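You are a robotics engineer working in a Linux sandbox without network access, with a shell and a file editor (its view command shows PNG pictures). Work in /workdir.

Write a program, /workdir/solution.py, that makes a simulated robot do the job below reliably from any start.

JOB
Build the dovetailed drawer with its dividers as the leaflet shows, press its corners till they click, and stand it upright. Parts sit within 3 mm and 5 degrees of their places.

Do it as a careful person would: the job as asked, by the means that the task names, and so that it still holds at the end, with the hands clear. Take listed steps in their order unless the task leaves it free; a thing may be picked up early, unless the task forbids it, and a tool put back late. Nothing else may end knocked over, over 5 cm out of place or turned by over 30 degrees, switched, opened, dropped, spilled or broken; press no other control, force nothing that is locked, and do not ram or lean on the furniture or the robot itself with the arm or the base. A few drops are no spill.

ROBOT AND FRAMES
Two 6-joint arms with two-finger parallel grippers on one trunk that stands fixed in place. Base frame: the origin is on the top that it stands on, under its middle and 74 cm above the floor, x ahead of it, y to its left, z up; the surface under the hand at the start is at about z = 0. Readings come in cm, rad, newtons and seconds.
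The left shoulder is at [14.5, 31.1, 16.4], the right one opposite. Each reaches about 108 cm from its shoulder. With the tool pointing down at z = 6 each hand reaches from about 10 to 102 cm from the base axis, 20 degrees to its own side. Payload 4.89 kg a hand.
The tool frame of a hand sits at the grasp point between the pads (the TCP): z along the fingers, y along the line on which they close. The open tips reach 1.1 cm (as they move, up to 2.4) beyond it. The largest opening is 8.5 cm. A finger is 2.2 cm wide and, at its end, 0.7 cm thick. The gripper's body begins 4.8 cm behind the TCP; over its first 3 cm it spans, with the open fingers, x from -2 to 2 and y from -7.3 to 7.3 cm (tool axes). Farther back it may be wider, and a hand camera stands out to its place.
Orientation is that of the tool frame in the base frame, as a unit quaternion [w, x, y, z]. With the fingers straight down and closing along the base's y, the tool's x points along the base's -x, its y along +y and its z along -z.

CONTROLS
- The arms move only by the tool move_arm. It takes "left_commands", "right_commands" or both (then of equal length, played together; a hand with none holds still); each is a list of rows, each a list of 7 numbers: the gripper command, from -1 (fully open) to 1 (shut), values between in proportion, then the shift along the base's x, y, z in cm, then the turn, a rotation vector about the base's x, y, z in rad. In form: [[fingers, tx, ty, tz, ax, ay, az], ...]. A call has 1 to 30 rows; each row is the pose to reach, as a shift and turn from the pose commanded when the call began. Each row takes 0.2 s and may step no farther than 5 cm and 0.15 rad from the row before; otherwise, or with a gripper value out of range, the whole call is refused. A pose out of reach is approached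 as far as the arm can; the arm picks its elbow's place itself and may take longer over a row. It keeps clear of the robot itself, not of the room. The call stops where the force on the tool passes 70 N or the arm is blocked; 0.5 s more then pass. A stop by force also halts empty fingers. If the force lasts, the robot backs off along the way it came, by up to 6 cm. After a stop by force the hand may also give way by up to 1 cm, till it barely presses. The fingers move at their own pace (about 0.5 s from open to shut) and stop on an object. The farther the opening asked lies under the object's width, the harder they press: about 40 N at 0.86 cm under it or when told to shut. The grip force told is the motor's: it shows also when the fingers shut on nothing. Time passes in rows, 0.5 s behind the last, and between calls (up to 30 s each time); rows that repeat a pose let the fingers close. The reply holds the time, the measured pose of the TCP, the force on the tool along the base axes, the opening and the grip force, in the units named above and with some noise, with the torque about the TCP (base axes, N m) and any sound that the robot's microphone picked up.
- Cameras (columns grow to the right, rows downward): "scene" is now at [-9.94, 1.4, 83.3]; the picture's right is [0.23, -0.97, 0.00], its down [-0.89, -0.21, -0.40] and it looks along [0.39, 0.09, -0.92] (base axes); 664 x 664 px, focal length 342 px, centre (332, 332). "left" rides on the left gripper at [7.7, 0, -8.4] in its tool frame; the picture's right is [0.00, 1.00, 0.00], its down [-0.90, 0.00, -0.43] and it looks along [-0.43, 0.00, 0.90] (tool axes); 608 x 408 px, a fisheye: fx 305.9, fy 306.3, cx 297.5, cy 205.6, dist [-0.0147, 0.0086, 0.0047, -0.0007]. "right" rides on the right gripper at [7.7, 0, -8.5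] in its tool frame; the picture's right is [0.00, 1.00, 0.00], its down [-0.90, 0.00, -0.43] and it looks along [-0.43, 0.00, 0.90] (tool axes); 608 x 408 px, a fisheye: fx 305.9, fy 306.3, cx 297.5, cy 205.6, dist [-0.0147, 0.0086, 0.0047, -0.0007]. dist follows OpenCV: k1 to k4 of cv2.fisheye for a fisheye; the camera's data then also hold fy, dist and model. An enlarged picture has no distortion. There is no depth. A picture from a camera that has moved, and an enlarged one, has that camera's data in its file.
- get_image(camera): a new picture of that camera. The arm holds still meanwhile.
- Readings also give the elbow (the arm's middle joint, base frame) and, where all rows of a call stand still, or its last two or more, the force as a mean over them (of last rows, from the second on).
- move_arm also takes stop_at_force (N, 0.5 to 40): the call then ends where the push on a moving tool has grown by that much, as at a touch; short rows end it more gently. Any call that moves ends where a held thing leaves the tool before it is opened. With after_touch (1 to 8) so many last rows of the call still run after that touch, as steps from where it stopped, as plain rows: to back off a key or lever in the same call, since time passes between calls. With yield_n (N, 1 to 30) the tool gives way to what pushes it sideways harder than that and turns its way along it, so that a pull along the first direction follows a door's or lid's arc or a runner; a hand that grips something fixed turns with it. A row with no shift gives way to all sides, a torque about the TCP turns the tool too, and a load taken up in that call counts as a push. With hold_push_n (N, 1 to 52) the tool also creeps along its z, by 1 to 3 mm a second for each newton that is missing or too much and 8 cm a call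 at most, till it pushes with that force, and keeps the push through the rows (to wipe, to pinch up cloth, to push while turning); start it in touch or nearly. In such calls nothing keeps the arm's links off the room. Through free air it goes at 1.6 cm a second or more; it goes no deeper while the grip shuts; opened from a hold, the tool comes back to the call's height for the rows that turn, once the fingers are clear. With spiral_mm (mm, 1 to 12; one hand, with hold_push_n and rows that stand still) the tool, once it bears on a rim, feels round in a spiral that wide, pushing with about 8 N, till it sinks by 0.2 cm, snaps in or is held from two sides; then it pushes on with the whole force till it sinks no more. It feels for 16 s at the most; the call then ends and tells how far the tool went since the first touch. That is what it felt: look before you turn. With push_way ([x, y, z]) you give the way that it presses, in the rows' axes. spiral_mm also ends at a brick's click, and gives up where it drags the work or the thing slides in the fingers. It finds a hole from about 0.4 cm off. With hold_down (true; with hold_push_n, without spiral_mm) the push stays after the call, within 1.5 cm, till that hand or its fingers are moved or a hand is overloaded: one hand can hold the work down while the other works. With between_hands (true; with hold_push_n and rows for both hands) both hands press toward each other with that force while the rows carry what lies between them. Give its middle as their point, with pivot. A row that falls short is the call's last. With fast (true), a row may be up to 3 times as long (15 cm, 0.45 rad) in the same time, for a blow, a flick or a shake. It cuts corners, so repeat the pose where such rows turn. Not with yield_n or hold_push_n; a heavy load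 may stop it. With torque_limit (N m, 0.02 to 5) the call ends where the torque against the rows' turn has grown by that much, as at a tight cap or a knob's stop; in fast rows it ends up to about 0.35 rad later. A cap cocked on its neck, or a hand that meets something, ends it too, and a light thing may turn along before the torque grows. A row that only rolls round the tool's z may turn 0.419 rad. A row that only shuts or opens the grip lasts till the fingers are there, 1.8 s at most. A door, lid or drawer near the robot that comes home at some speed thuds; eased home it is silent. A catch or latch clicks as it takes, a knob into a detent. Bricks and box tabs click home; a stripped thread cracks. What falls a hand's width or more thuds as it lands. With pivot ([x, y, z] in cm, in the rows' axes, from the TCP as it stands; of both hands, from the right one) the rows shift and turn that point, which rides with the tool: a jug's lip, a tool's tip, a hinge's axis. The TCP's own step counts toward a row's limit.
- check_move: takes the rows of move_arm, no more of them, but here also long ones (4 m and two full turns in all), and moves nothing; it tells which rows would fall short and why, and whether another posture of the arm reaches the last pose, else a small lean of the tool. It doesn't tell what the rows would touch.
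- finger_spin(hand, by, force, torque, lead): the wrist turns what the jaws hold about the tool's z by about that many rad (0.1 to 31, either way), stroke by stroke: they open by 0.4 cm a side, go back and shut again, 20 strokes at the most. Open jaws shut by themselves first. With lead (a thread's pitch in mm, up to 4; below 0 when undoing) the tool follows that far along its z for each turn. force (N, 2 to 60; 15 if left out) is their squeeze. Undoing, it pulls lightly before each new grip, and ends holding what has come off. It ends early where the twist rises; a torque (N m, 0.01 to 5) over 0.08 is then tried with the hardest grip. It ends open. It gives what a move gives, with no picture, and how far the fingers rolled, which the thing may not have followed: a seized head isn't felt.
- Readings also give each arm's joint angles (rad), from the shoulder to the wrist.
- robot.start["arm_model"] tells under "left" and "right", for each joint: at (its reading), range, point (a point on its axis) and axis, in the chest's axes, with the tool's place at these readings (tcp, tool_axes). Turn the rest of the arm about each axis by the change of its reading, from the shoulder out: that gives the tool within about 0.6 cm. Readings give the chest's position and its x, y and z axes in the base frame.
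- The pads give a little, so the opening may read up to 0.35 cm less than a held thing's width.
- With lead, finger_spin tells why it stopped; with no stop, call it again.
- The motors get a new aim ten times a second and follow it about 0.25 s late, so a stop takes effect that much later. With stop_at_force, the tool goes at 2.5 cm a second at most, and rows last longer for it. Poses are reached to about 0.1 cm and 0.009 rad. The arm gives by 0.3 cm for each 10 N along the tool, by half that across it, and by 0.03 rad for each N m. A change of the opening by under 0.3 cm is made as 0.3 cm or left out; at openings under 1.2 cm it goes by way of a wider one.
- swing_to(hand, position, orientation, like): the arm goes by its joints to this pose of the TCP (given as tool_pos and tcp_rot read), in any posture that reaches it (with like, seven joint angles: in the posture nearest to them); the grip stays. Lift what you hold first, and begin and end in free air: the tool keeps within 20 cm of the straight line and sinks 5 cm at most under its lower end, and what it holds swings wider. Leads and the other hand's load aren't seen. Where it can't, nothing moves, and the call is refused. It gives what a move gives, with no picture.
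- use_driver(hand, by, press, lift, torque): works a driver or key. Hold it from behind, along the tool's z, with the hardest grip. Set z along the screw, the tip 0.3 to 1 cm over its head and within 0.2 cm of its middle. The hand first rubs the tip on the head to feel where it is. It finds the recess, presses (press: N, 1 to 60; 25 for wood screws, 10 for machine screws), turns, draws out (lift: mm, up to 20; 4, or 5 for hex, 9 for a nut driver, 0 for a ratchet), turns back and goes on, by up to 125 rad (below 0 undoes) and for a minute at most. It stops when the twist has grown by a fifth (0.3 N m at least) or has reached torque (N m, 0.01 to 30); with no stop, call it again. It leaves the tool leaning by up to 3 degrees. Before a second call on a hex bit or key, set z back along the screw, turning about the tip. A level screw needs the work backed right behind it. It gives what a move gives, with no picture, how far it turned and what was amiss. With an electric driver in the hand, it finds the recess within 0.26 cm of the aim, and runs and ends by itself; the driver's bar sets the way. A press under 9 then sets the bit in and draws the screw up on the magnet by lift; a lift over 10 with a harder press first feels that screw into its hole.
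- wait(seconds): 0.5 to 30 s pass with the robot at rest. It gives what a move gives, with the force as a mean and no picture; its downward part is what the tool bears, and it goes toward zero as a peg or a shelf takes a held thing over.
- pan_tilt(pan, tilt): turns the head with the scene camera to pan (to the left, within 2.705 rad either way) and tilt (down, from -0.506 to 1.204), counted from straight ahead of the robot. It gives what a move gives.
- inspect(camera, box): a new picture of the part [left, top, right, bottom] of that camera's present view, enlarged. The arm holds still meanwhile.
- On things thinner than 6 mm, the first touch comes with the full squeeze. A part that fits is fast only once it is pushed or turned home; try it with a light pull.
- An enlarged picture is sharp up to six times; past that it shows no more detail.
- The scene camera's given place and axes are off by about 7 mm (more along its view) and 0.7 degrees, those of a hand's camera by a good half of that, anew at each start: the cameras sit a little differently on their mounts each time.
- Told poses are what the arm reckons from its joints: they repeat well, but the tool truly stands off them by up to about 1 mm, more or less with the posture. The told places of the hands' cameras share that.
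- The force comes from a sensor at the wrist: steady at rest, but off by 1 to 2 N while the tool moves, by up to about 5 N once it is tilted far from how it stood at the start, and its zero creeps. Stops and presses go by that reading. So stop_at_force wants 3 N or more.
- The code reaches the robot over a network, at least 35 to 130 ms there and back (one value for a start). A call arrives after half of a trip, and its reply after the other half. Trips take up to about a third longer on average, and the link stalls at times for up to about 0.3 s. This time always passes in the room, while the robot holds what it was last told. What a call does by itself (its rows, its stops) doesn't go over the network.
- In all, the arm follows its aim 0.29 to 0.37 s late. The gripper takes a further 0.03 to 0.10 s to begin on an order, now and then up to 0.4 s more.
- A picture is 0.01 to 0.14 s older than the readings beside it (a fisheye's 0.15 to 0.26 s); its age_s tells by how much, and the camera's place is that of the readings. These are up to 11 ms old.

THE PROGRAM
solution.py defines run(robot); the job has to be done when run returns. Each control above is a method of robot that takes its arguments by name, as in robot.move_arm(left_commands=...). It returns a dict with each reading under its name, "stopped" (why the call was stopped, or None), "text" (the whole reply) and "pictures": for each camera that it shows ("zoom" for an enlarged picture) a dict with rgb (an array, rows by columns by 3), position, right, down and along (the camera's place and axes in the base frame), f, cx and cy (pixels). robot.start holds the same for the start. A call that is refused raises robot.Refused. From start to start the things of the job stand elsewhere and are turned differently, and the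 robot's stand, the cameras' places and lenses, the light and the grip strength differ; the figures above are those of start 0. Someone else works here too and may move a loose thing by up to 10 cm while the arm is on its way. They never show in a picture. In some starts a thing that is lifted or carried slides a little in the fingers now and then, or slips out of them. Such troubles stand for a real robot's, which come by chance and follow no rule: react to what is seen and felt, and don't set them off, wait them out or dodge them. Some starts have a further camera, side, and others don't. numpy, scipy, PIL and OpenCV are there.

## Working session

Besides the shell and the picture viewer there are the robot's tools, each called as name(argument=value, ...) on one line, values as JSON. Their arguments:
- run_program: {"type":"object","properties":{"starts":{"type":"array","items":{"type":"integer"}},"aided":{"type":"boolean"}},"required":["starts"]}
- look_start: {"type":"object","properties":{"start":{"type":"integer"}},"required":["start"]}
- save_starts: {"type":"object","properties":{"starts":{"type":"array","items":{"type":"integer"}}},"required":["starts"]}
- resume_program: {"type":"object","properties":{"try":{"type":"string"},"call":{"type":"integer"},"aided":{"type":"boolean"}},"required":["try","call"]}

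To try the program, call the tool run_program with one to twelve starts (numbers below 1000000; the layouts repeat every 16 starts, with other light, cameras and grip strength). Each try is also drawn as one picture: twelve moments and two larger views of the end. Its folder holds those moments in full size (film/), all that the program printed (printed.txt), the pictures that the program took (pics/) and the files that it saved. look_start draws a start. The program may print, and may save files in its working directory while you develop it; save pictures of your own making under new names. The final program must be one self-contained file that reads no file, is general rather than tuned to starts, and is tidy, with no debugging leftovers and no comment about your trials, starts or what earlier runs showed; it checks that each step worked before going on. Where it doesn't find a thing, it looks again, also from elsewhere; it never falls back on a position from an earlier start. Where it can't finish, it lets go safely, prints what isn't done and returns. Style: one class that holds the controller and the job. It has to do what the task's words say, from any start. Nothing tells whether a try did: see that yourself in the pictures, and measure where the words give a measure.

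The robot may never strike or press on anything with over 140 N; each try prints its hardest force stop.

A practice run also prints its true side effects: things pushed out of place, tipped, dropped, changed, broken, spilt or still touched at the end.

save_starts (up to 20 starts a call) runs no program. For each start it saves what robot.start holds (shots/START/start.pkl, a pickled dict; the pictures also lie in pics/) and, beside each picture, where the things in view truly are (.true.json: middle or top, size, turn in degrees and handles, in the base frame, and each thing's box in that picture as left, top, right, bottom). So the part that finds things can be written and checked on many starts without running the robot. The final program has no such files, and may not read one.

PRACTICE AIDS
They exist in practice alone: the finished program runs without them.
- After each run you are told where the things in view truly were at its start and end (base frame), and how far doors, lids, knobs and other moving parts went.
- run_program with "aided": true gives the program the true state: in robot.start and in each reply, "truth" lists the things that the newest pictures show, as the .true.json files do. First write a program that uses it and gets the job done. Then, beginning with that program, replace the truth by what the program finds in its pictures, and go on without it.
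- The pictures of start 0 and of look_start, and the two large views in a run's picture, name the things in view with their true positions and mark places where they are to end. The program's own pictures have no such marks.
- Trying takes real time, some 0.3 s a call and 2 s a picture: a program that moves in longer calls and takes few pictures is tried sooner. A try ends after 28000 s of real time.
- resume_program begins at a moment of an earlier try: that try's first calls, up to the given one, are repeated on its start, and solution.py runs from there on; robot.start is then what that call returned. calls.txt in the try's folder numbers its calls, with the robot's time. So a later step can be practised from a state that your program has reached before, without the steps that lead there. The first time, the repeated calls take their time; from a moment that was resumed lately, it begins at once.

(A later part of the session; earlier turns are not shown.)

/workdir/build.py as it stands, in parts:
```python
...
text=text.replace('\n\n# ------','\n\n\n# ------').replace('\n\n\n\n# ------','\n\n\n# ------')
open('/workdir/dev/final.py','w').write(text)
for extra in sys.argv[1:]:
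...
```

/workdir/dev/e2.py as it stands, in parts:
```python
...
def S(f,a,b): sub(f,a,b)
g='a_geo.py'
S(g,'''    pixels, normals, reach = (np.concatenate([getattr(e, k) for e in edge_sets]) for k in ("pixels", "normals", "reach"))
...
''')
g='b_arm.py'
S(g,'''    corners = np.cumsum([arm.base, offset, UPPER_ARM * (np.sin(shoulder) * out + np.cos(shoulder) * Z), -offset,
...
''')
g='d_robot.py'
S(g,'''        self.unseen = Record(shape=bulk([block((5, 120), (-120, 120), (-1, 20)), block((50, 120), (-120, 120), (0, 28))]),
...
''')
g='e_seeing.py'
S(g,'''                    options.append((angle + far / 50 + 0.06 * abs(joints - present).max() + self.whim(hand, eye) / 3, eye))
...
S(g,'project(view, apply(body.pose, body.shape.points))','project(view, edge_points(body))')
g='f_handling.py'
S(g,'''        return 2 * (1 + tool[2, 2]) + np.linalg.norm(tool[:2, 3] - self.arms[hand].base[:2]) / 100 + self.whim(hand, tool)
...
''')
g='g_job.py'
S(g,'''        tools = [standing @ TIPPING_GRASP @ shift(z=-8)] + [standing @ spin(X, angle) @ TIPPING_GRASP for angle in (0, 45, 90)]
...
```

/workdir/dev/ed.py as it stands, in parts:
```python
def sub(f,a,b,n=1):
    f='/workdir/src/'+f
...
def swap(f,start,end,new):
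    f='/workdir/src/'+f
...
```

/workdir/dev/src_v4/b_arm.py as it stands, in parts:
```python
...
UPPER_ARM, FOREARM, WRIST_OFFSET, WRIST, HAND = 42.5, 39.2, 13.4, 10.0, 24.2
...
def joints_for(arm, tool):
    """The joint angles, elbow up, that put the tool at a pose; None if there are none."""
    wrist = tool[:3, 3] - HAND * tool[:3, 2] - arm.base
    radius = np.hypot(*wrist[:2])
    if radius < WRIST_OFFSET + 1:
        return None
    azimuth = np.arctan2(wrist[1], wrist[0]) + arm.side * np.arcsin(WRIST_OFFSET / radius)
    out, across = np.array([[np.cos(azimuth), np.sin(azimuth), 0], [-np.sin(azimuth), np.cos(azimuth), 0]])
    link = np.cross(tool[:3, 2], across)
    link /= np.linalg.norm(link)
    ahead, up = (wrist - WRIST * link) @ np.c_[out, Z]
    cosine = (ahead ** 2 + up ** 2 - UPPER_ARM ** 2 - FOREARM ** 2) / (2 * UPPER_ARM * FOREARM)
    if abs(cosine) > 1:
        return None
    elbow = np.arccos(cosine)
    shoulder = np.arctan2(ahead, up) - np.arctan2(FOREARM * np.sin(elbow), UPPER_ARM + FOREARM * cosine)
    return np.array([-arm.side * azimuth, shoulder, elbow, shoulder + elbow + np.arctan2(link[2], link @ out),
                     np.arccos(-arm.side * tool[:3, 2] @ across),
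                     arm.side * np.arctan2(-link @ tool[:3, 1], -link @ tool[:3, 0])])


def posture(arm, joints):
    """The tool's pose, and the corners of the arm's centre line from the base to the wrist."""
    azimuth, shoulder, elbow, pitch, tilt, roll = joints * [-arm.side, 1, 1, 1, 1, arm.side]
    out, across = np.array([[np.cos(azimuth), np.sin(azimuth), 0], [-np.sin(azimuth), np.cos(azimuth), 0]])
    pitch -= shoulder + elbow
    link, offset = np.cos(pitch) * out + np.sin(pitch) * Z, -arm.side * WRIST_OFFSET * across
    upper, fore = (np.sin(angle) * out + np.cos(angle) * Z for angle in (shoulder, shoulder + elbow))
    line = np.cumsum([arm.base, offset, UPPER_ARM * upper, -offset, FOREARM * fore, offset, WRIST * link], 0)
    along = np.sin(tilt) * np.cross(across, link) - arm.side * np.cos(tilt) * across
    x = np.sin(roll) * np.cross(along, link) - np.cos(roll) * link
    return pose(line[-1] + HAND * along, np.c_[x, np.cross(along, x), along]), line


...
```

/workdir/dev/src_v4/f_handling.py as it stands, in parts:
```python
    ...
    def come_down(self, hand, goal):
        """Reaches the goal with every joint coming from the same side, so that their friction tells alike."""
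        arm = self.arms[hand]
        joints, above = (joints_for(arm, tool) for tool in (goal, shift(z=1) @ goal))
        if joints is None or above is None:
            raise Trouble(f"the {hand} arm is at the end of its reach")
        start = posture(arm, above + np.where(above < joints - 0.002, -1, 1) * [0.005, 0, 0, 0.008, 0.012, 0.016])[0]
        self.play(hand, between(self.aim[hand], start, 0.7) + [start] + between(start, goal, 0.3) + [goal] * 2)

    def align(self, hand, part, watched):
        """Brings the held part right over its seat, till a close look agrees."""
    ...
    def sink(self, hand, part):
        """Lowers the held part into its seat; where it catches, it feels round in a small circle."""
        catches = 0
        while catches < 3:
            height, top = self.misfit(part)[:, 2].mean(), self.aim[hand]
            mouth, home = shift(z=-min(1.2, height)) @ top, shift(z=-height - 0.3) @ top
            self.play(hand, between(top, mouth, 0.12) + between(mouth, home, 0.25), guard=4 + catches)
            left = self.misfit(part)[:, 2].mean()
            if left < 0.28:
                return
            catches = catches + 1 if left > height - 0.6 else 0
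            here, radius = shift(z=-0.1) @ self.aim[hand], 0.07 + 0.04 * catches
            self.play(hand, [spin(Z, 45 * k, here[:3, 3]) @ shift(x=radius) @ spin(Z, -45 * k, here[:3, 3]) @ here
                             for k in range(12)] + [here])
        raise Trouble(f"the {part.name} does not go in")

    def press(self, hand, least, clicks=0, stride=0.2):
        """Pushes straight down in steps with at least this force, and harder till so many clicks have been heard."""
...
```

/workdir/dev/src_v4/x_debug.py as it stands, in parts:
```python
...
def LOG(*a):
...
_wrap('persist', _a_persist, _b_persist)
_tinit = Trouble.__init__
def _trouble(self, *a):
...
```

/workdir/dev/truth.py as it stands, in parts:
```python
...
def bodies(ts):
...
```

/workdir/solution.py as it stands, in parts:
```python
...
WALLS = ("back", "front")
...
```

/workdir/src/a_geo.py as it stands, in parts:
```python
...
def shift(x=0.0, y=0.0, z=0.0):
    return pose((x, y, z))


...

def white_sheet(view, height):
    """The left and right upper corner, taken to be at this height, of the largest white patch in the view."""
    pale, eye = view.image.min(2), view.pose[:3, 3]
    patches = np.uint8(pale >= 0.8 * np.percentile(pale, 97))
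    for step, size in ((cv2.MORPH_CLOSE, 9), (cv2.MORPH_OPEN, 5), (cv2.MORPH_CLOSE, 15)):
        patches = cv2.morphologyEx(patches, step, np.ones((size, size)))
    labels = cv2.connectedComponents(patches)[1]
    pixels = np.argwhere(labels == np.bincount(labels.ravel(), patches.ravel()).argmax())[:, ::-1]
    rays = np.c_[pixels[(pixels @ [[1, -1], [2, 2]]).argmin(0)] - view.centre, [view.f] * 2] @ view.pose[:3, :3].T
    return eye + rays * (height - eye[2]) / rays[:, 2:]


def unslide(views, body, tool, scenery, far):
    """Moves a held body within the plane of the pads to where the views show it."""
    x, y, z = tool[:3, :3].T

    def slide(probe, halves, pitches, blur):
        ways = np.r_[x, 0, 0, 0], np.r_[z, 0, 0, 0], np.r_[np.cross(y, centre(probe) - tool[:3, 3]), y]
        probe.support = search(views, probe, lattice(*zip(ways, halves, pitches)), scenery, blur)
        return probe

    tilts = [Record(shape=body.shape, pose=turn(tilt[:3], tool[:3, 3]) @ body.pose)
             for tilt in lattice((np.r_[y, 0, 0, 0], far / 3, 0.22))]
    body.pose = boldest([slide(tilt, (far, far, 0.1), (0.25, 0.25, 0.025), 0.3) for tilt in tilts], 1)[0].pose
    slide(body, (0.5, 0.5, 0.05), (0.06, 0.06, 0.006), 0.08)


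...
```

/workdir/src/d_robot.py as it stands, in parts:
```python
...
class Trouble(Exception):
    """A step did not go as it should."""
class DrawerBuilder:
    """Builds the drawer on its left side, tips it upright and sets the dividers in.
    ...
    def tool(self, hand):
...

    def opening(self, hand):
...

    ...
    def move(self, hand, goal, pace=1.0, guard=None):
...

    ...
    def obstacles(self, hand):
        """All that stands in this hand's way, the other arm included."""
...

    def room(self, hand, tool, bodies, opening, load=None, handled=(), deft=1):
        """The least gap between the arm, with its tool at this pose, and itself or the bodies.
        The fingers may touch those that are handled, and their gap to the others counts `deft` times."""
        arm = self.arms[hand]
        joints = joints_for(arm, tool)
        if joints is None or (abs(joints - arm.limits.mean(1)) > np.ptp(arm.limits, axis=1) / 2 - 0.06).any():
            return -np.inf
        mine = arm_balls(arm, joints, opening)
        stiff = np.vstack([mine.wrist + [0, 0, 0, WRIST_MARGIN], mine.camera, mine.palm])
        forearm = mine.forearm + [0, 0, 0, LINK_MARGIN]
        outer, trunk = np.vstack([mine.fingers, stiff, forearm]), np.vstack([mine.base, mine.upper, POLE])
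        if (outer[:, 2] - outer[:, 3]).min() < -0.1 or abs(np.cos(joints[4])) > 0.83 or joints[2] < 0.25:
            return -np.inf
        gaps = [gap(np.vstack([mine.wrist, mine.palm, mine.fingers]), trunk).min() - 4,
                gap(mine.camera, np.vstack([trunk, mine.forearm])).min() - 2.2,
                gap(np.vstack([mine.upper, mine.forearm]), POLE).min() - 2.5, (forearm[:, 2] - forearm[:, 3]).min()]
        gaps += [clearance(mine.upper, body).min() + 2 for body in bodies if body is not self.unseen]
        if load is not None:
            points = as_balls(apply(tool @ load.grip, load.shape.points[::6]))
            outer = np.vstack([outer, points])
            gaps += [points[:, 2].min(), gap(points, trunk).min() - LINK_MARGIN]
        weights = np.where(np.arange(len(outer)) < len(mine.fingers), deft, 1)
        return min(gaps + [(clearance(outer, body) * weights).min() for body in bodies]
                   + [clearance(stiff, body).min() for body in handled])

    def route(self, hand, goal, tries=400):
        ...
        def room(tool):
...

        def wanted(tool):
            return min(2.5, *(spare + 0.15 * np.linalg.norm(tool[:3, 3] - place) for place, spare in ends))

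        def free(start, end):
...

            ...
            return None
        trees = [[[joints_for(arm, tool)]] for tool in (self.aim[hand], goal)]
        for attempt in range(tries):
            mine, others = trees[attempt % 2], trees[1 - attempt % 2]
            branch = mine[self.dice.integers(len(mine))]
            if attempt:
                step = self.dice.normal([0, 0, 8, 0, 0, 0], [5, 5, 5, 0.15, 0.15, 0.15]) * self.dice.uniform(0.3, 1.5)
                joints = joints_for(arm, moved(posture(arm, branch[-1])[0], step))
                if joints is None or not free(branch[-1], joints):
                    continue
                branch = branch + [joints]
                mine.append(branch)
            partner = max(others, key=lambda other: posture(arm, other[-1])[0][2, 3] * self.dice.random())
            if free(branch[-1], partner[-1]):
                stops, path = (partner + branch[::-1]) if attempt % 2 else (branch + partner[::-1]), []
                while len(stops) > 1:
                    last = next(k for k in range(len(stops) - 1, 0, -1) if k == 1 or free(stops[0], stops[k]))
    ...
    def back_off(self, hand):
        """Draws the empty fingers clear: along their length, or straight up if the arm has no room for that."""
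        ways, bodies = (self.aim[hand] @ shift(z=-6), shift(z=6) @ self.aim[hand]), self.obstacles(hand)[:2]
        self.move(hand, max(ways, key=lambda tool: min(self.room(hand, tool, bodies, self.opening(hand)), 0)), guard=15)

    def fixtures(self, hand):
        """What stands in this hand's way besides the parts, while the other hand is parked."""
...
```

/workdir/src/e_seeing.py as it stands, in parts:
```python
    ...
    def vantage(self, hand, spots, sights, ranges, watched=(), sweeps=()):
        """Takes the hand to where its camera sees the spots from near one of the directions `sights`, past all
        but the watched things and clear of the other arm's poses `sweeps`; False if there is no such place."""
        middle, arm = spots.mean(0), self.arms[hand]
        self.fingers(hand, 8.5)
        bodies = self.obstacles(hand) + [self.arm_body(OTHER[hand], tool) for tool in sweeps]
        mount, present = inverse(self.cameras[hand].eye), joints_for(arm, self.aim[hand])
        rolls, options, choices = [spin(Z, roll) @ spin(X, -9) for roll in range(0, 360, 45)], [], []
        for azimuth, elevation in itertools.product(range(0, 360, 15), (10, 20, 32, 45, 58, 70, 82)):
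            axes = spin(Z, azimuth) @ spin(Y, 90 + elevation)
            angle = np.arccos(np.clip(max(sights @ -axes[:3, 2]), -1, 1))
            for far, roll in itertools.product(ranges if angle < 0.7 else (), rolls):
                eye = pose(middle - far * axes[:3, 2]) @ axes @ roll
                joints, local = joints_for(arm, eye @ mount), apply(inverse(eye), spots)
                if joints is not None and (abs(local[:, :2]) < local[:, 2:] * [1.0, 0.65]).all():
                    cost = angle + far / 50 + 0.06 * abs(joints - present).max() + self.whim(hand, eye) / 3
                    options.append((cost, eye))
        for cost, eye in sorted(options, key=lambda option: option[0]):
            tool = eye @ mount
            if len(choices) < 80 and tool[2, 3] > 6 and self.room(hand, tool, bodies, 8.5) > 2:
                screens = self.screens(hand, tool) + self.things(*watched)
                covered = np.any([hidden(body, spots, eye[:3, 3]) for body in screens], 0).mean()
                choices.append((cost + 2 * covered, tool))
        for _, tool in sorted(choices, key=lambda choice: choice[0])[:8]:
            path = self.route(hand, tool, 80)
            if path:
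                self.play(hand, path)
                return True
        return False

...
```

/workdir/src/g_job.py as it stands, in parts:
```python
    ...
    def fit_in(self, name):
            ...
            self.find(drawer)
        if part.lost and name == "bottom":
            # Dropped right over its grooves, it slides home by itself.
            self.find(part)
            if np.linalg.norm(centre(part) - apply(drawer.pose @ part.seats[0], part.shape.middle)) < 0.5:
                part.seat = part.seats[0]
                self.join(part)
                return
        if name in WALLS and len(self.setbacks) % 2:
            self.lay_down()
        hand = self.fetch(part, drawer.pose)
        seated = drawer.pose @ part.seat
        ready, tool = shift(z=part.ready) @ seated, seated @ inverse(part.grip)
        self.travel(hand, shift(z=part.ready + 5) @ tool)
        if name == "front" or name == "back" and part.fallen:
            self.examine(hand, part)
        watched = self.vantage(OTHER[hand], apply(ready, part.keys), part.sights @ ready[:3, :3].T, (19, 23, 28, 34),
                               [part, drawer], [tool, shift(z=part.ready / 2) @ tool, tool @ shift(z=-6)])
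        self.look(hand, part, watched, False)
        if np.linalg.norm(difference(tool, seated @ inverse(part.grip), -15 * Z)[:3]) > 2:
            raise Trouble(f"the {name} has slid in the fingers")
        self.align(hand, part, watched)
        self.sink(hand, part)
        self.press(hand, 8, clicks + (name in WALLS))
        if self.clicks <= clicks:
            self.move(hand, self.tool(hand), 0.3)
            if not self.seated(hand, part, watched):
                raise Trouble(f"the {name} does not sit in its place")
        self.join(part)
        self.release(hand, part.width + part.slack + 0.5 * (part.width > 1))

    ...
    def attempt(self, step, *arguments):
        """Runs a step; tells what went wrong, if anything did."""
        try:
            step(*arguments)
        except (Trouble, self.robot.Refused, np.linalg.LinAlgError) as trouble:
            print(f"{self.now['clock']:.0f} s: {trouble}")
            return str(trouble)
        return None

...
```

```bash
cd /workdir; cp -r src dev/src_v5; cd dev; cat > /tmp/e.py <<'EOF'
import sys; sys.path.insert(0,'/workdir/dev')
from ed import *
swap('a_geo.py','def white_sheet(','def unslide(','')
# total IK
sub('b_arm.py','''    """The joint angles, elbow up, that put the tool at a pose; None if there are none."""
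    wrist = tool[:3, 3] - HAND * tool[:3, 2] - arm.base
    radius = np.hypot(*wrist[:2])
    if radius < WRIST_OFFSET + 1:
        return None
''','''    """The joint angles, elbow up, that put the tool at a pose, or as near to it as they can."""
    wrist = tool[:3, 3] - HAND * tool[:3, 2] - arm.base
    radius = max(np.hypot(*wrist[:2]), WRIST_OFFSET)
''')
sub('b_arm.py','''    cosine = (ahead ** 2 + up ** 2 - UPPER_ARM ** 2 - FOREARM ** 2) / (2 * UPPER_ARM * FOREARM)
    if abs(cosine) > 1:
        return None
    elbow = np.arccos(cosine)
''','''    cosine = np.clip((ahead ** 2 + up ** 2 - UPPER_ARM ** 2 - FOREARM ** 2) / (2 * UPPER_ARM * FOREARM), -1, 1)
    elbow = np.arccos(cosine)
''')
sub('b_arm.py','''def posture(arm, joints):''','''def ease(arm, tool, joints):
    """How far, in rad, the arm keeps within the postures in which it moves well."""
    radius = np.hypot(*(tool[:2, 3] - HAND * tool[:2, 2] - arm.base[:2]))
    to_limits = np.minimum(joints - arm.limits[:, 0], arm.limits[:, 1] - joints).min()
    return min(to_limits - 0.06, 0.83 - abs(np.cos(joints[4])), joints[2] - 0.25, (radius - WRIST_OFFSET - 1) / 5)


def posture(arm, joints):''')
sub('d_robot.py','''        """The least gap between the arm, with its tool at this pose, and itself or the bodies.
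        The fingers''','''        """The least gap between the arm, with its tool at this pose, and itself or the bodies; below zero also in a
        strained posture.  The fingers''')
sub('d_robot.py','''may touch those that are handled, and their gap to the others counts `deft` times."""''','''may touch what is handled, and their gap to the rest counts `deft` times."""''')
sub('d_robot.py','''        if joints is None or (abs(joints - arm.limits.mean(1)) > np.ptp(arm.limits, axis=1) / 2 - 0.06).any():
            return -np.inf
''','''        comfort = ease(arm, tool, joints)
        if comfort < 0:
            return 10 * comfort
''')
sub('d_robot.py','''        if (outer[:, 2] - outer[:, 3]).min() < -0.1 or abs(np.cos(joints[4])) > 0.83 or joints[2] < 0.25:
            return -np.inf
''','''        lowest = (outer[:, 2] - outer[:, 3]).min()
        if lowest < -0.1:
            return lowest
''')
sub('d_robot.py','''            return min(2.5, *(spare + 0.15 * np.linalg.norm(tool[:3, 3] - place) for place, spare in ends))
''','''            # The way may be as tight as its ends are near them, but it has to come out of any touch at once.
            nears = [(spare, np.linalg.norm(tool[:3, 3] - place)) for place, spare in ends]
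            return min(2.5, *(max(spare + 0.15 * far, min(spare + 0.6 * far, 0.3)) for spare, far in nears))
''')
sub('d_robot.py','''                if joints is None or not free(branch[-1], joints):''','''                if not free(branch[-1], joints):''')
sub('d_robot.py','''        ways, bodies = (self.aim[hand] @ shift(z=-6), shift(z=6) @ self.aim[hand]), self.obstacles(hand)[:2]
        self.move(hand, max(ways, key=lambda tool: min(self.room(hand, tool, bodies, self.opening(hand)), 0)), guard=15)
''','''        ways, bodies = (self.aim[hand] @ shift(z=-6), shift(z=6) @ self.aim[hand]), self.obstacles(hand)
        rooms = [self.room(hand, tool, bodies[:2], self.opening(hand), handled=bodies[2:]) for tool in ways]
        self.move(hand, ways[np.argmax(np.minimum(rooms, 0.1))], guard=15)
''')
sub('e_seeing.py','''                if joints is not None and (abs(local''','''                if ease(arm, eye @ mount, joints) > 0 and (abs(local''')
sub('f_handling.py','''        if joints is None or above is None:
            raise Trouble(f"the {hand} arm is at the end of its reach")
''','')
sub('f_handling.py','''        catches = 0
        while catches < 3:''','''        catches, clicks = 0, self.clicks
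        while catches < 3:''')
sub('f_handling.py','''            if left < 0.28:''','''            if left < 0.28 or self.clicks > clicks:''')
sub('g_job.py','''        if name in WALLS and len(self.setbacks) % 2:''','''        if name in (*WALLS, "bottom") and len(self.setbacks) % 2:''')
sub('g_job.py','''        self.align(hand, part, watched)
        self.sink(hand, part)
        self.press(hand, 8, clicks + (name in WALLS))
''','''        try:
            self.align(hand, part, watched)
            self.sink(hand, part)
            self.press(hand, 8, clicks + (name in WALLS))
        except Trouble:
            # A part that has clicked is home, whatever else has happened.
            if self.clicks <= clicks:
                raise
''')
sub('g_job.py','''        except (Trouble, self.robot.Refused, np.linalg.LinAlgError) as trouble:''','''        except Exception as trouble:''')
sub('x_debug.py','''_tinit = Trouble.__init__''','''_attempt = DrawerBuilder.attempt
def _loud(self, step, *a):
    def traced(*a):
        try: step(*a)
        except Trouble: raise
        except Exception: LOG('CRASH', _tb.format_exc()); print('CRASH', _tb.format_exc()[-600:]); raise
    return _attempt(self, traced, *a)
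DrawerBuilder.attempt = _loud
_tinit = Trouble.__init__''')
EOF
python3 /tmp/e.py; cd ..; python3 build.py; grep -n "is None\|is not None" solution.py | grep -i joint; grep -n "np.inf" solution.py; awk 'length>120' solution.py; cat dev/dry.py
```

```text
518:            box.support = search(views, box, steps, blur=0.25) if corners(box)[:, 2].min() > -2 else -np.inf
785:    best, result = -np.inf, (-np.inf, None)
from fake import *
import final, sys, re
RUNS={}; final.TRIES=3
for r in sorted(glob.glob('/workdir/runs/04[0-3]_start*')):
    n=int(r.split('start')[-1])
    for f in sorted(glob.glob(r+'/state_*.pkl'))[:5]:
        if pickle.load(open(f,'rb'))[1]==3: RUNS[n%16]=(r.split('/')[-1],int(f[-8:-4]))
def dry(layout,hook=None,verbose=False):
    run,call=RUNS[layout]; b=load(run,call=call); b.site=None; b.log=[]; b.least=(9,); b.now={**b.now}
    play0=b.play
    def play(hand,path,guard=None,push=None):
        for tool in path[::2]:
            j=joints_for(b.arms[hand],tool)
            if j is not None:
                up=arm_balls(b.arms[hand],j,1).upper
                for t in b.things(b.held[hand]):
                    if clearance(up,t).min()<6: b.least=min(b.least,(round(float(gap(as_balls(apply(t.pose,t.shape.points)),up).min()),1),round(float(clearance(up,t).min()),1),t.name))
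        play0(hand,path,guard)
        if b.held[hand]: b.now[hand+'_gripper_width']=b.held[hand].width
        return False
    b.play=play
    def nothing(*a,**k): return None
    b.spot=b.look=b.gauge=b.examine=nothing
    b.glances=lambda *a:[]; b.seated=lambda *a:True
    def find(part,views=()): part.lost=False
    b.find=find
    def check(): 
        pl=centre(b.drawer); 
        b.view=nothing
        if not b.overview(pl): b.log.append('no overview')
    b.check_drawer=check
    def clasp(hand,part,hold):
        b.move(hand,part.pose@hold.tool); b.jaw[hand]=1.0
        part.grip,part.width=inverse(b.tool(hand))@part.pose,hold.width; b.held[hand]=part; b.now[hand+'_gripper_width']=hold.width
        if verbose: print('   clasp',part.name,hand,'lean',round(np.degrees(np.arccos(-hold.tool[:3,2]@hold.up))),'o',hold.offset)
    b.clasp=clasp
    def sink(hand,part): b.move(hand,b.drawer.pose@part.seat@inverse(part.grip))
    b.sink=sink; b.align=nothing
    def press(hand,least,clicks=0,stride=0): b.clicks=max(b.clicks,clicks)
    b.press=press
    def touch(hand,tool):
        b.park(OTHER[hand]); b.fingers(hand,0); b.travel(hand,shift(z=7)@tool); b.move(hand,tool)
    b.touch=touch
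    f0=b.fingers
    def fingers(hand,opening):
        f0(hand,opening)
        if opening==0 and sys._getframe(1).f_code.co_name=='stand_upright': b.now[hand+'_gripper_width']=1.0
    b.fingers=fingers
    v0=b.vantage
    def vantage(*a,**k):
        r=v0(*a,**k)
        if not r and sys._getframe(1).f_code.co_name=='fit_in': b.log.append('unwatched')
        return r
    b.vantage=vantage
    h0=b.hand_over
    def hand_over(*a): b.log.append('handover '+b.held[a[0]].name); return h0(*a)
    b.hand_over=hand_over
    def attempt(step,*a):
        try: step(*a)
        except Trouble as t:
            b.log.append(str(t)); return str(t)
    b.attempt=attempt
    steps=[(b.lay_down,)]+[(b.fit_walls,)]+[(b.fit_in,n) for n in ('bottom','right side')]+[(b.press_corners,),(b.stand_upright,)]+[(b.fit_in,n) for n in b.parts if 'divider' in n]+[(b.let_go,)]
    for k,s in enumerate(steps):
        if hook: hook(b,k,s)
        if not b.persist(*s): return False,b
    return True,b
if __name__=='__main__':
    for l in ([int(a) for a in sys.argv[1:]] or sorted(RUNS)):
        t=time.time(); ok,b=dry(l,verbose=len(sys.argv)==2)
        print(l,RUNS[l][0],ok,'rows',getattr(b,'rows',0),f'{time.time()-t:.0f}s','site',b.site is not None and (apply(b.site,b.members[0][0].middle)[:2].round(0),round(heading(b.site[:3,0]))),b.walls[0],b.least,b.log[:6],flush=True)
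```

```bash
cd /workdir; ls; ls dev runs | head -150; wc -l src/* solution.py
```

```text
build.py
dev
pics
runs
shots
solution.py
src
start0
dev:
__pycache__
arm.py
base.py
bottom_views.pkl
ctl.py
d1.py
d1.txt
d2.py
d2.txt
d3.py
d4.py
d5.py
d6.py
dbg.py
dry.py
dry2.py
e1.py
e2.py
e30.py
e31.py
e32.py
e33.py
e34.py
ed.py
exp_walls.py
fake.py
final.py
found.pkl
geo.py
job.py
kin.py
lab.py
lg.sh
lib0.py
lines.py
mem.py
models.py
mont.py
outs.py
reach2.pkl
redo.py
shares.pkl
solution_054.py
src_v1
src_v2
src_v3
src_v4
src_v5
st_a.pkl
st_b.pkl
st_c.pkl
st_d.pkl
st_e.pkl
st_f.pkl
st_g.pkl
st_h.pkl
st_i.pkl
st_j.pkl
st_k.pkl
state0.pkl
state1.pkl
t1.py
t10.py
t11.py
t12.py
t13.py
t14.py
t15.py
t16.py
t17.py
t2.py
t20.py
t21.py
t22.py
t23.py
t24.py
t25.py
t26.py
t27.py
t28.py
t29.py
t3.py
t30.py
t31.py
t32.py
t33.py
t34.py
t35.py
t36.py
t37.py
t38.py
t4.py
t5.py
t6.py
t7.py
t8.py
t9.py
tint.py
truth.py
truths.py

runs:
002_start1
003_start0
004_start0
005_start0
006_start0
007_start0
008_start0
009_start0
010_start0
011_start0
012_start0
013_start0
014_start0
015_start0
016_start0
017_start0
018_start0
019_start0
020_start0
021_start0
022_start0
023_start0
024_start0
025_start0
026_start0
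027_start0
028_start0
029_start0
030_start0
031_start0
032_start0
033_start0
034_start0
035_start0
036_start0
037_start0
038_start0
038_start1
038_start2
038_start3
038_start4
038_start5
038_start6
038_start7
039_start10
039_start11
039_start12
   614 src/a_geo.py
   190 src/b_arm.py
   127 src/c_models.py
   197 src/d_robot.py
   292 src/e_seeing.py
   296 src/f_handling.py
   265 src/g_job.py
    43 src/x_bottom.py
    22 src/x_catch.py
   143 src/x_debug.py
    40 src/x_drops.py
    16 src/x_pop.py
    40 src/x_probe.py
    19 src/x_short.py
  1991 solution.py
  4295 total
```

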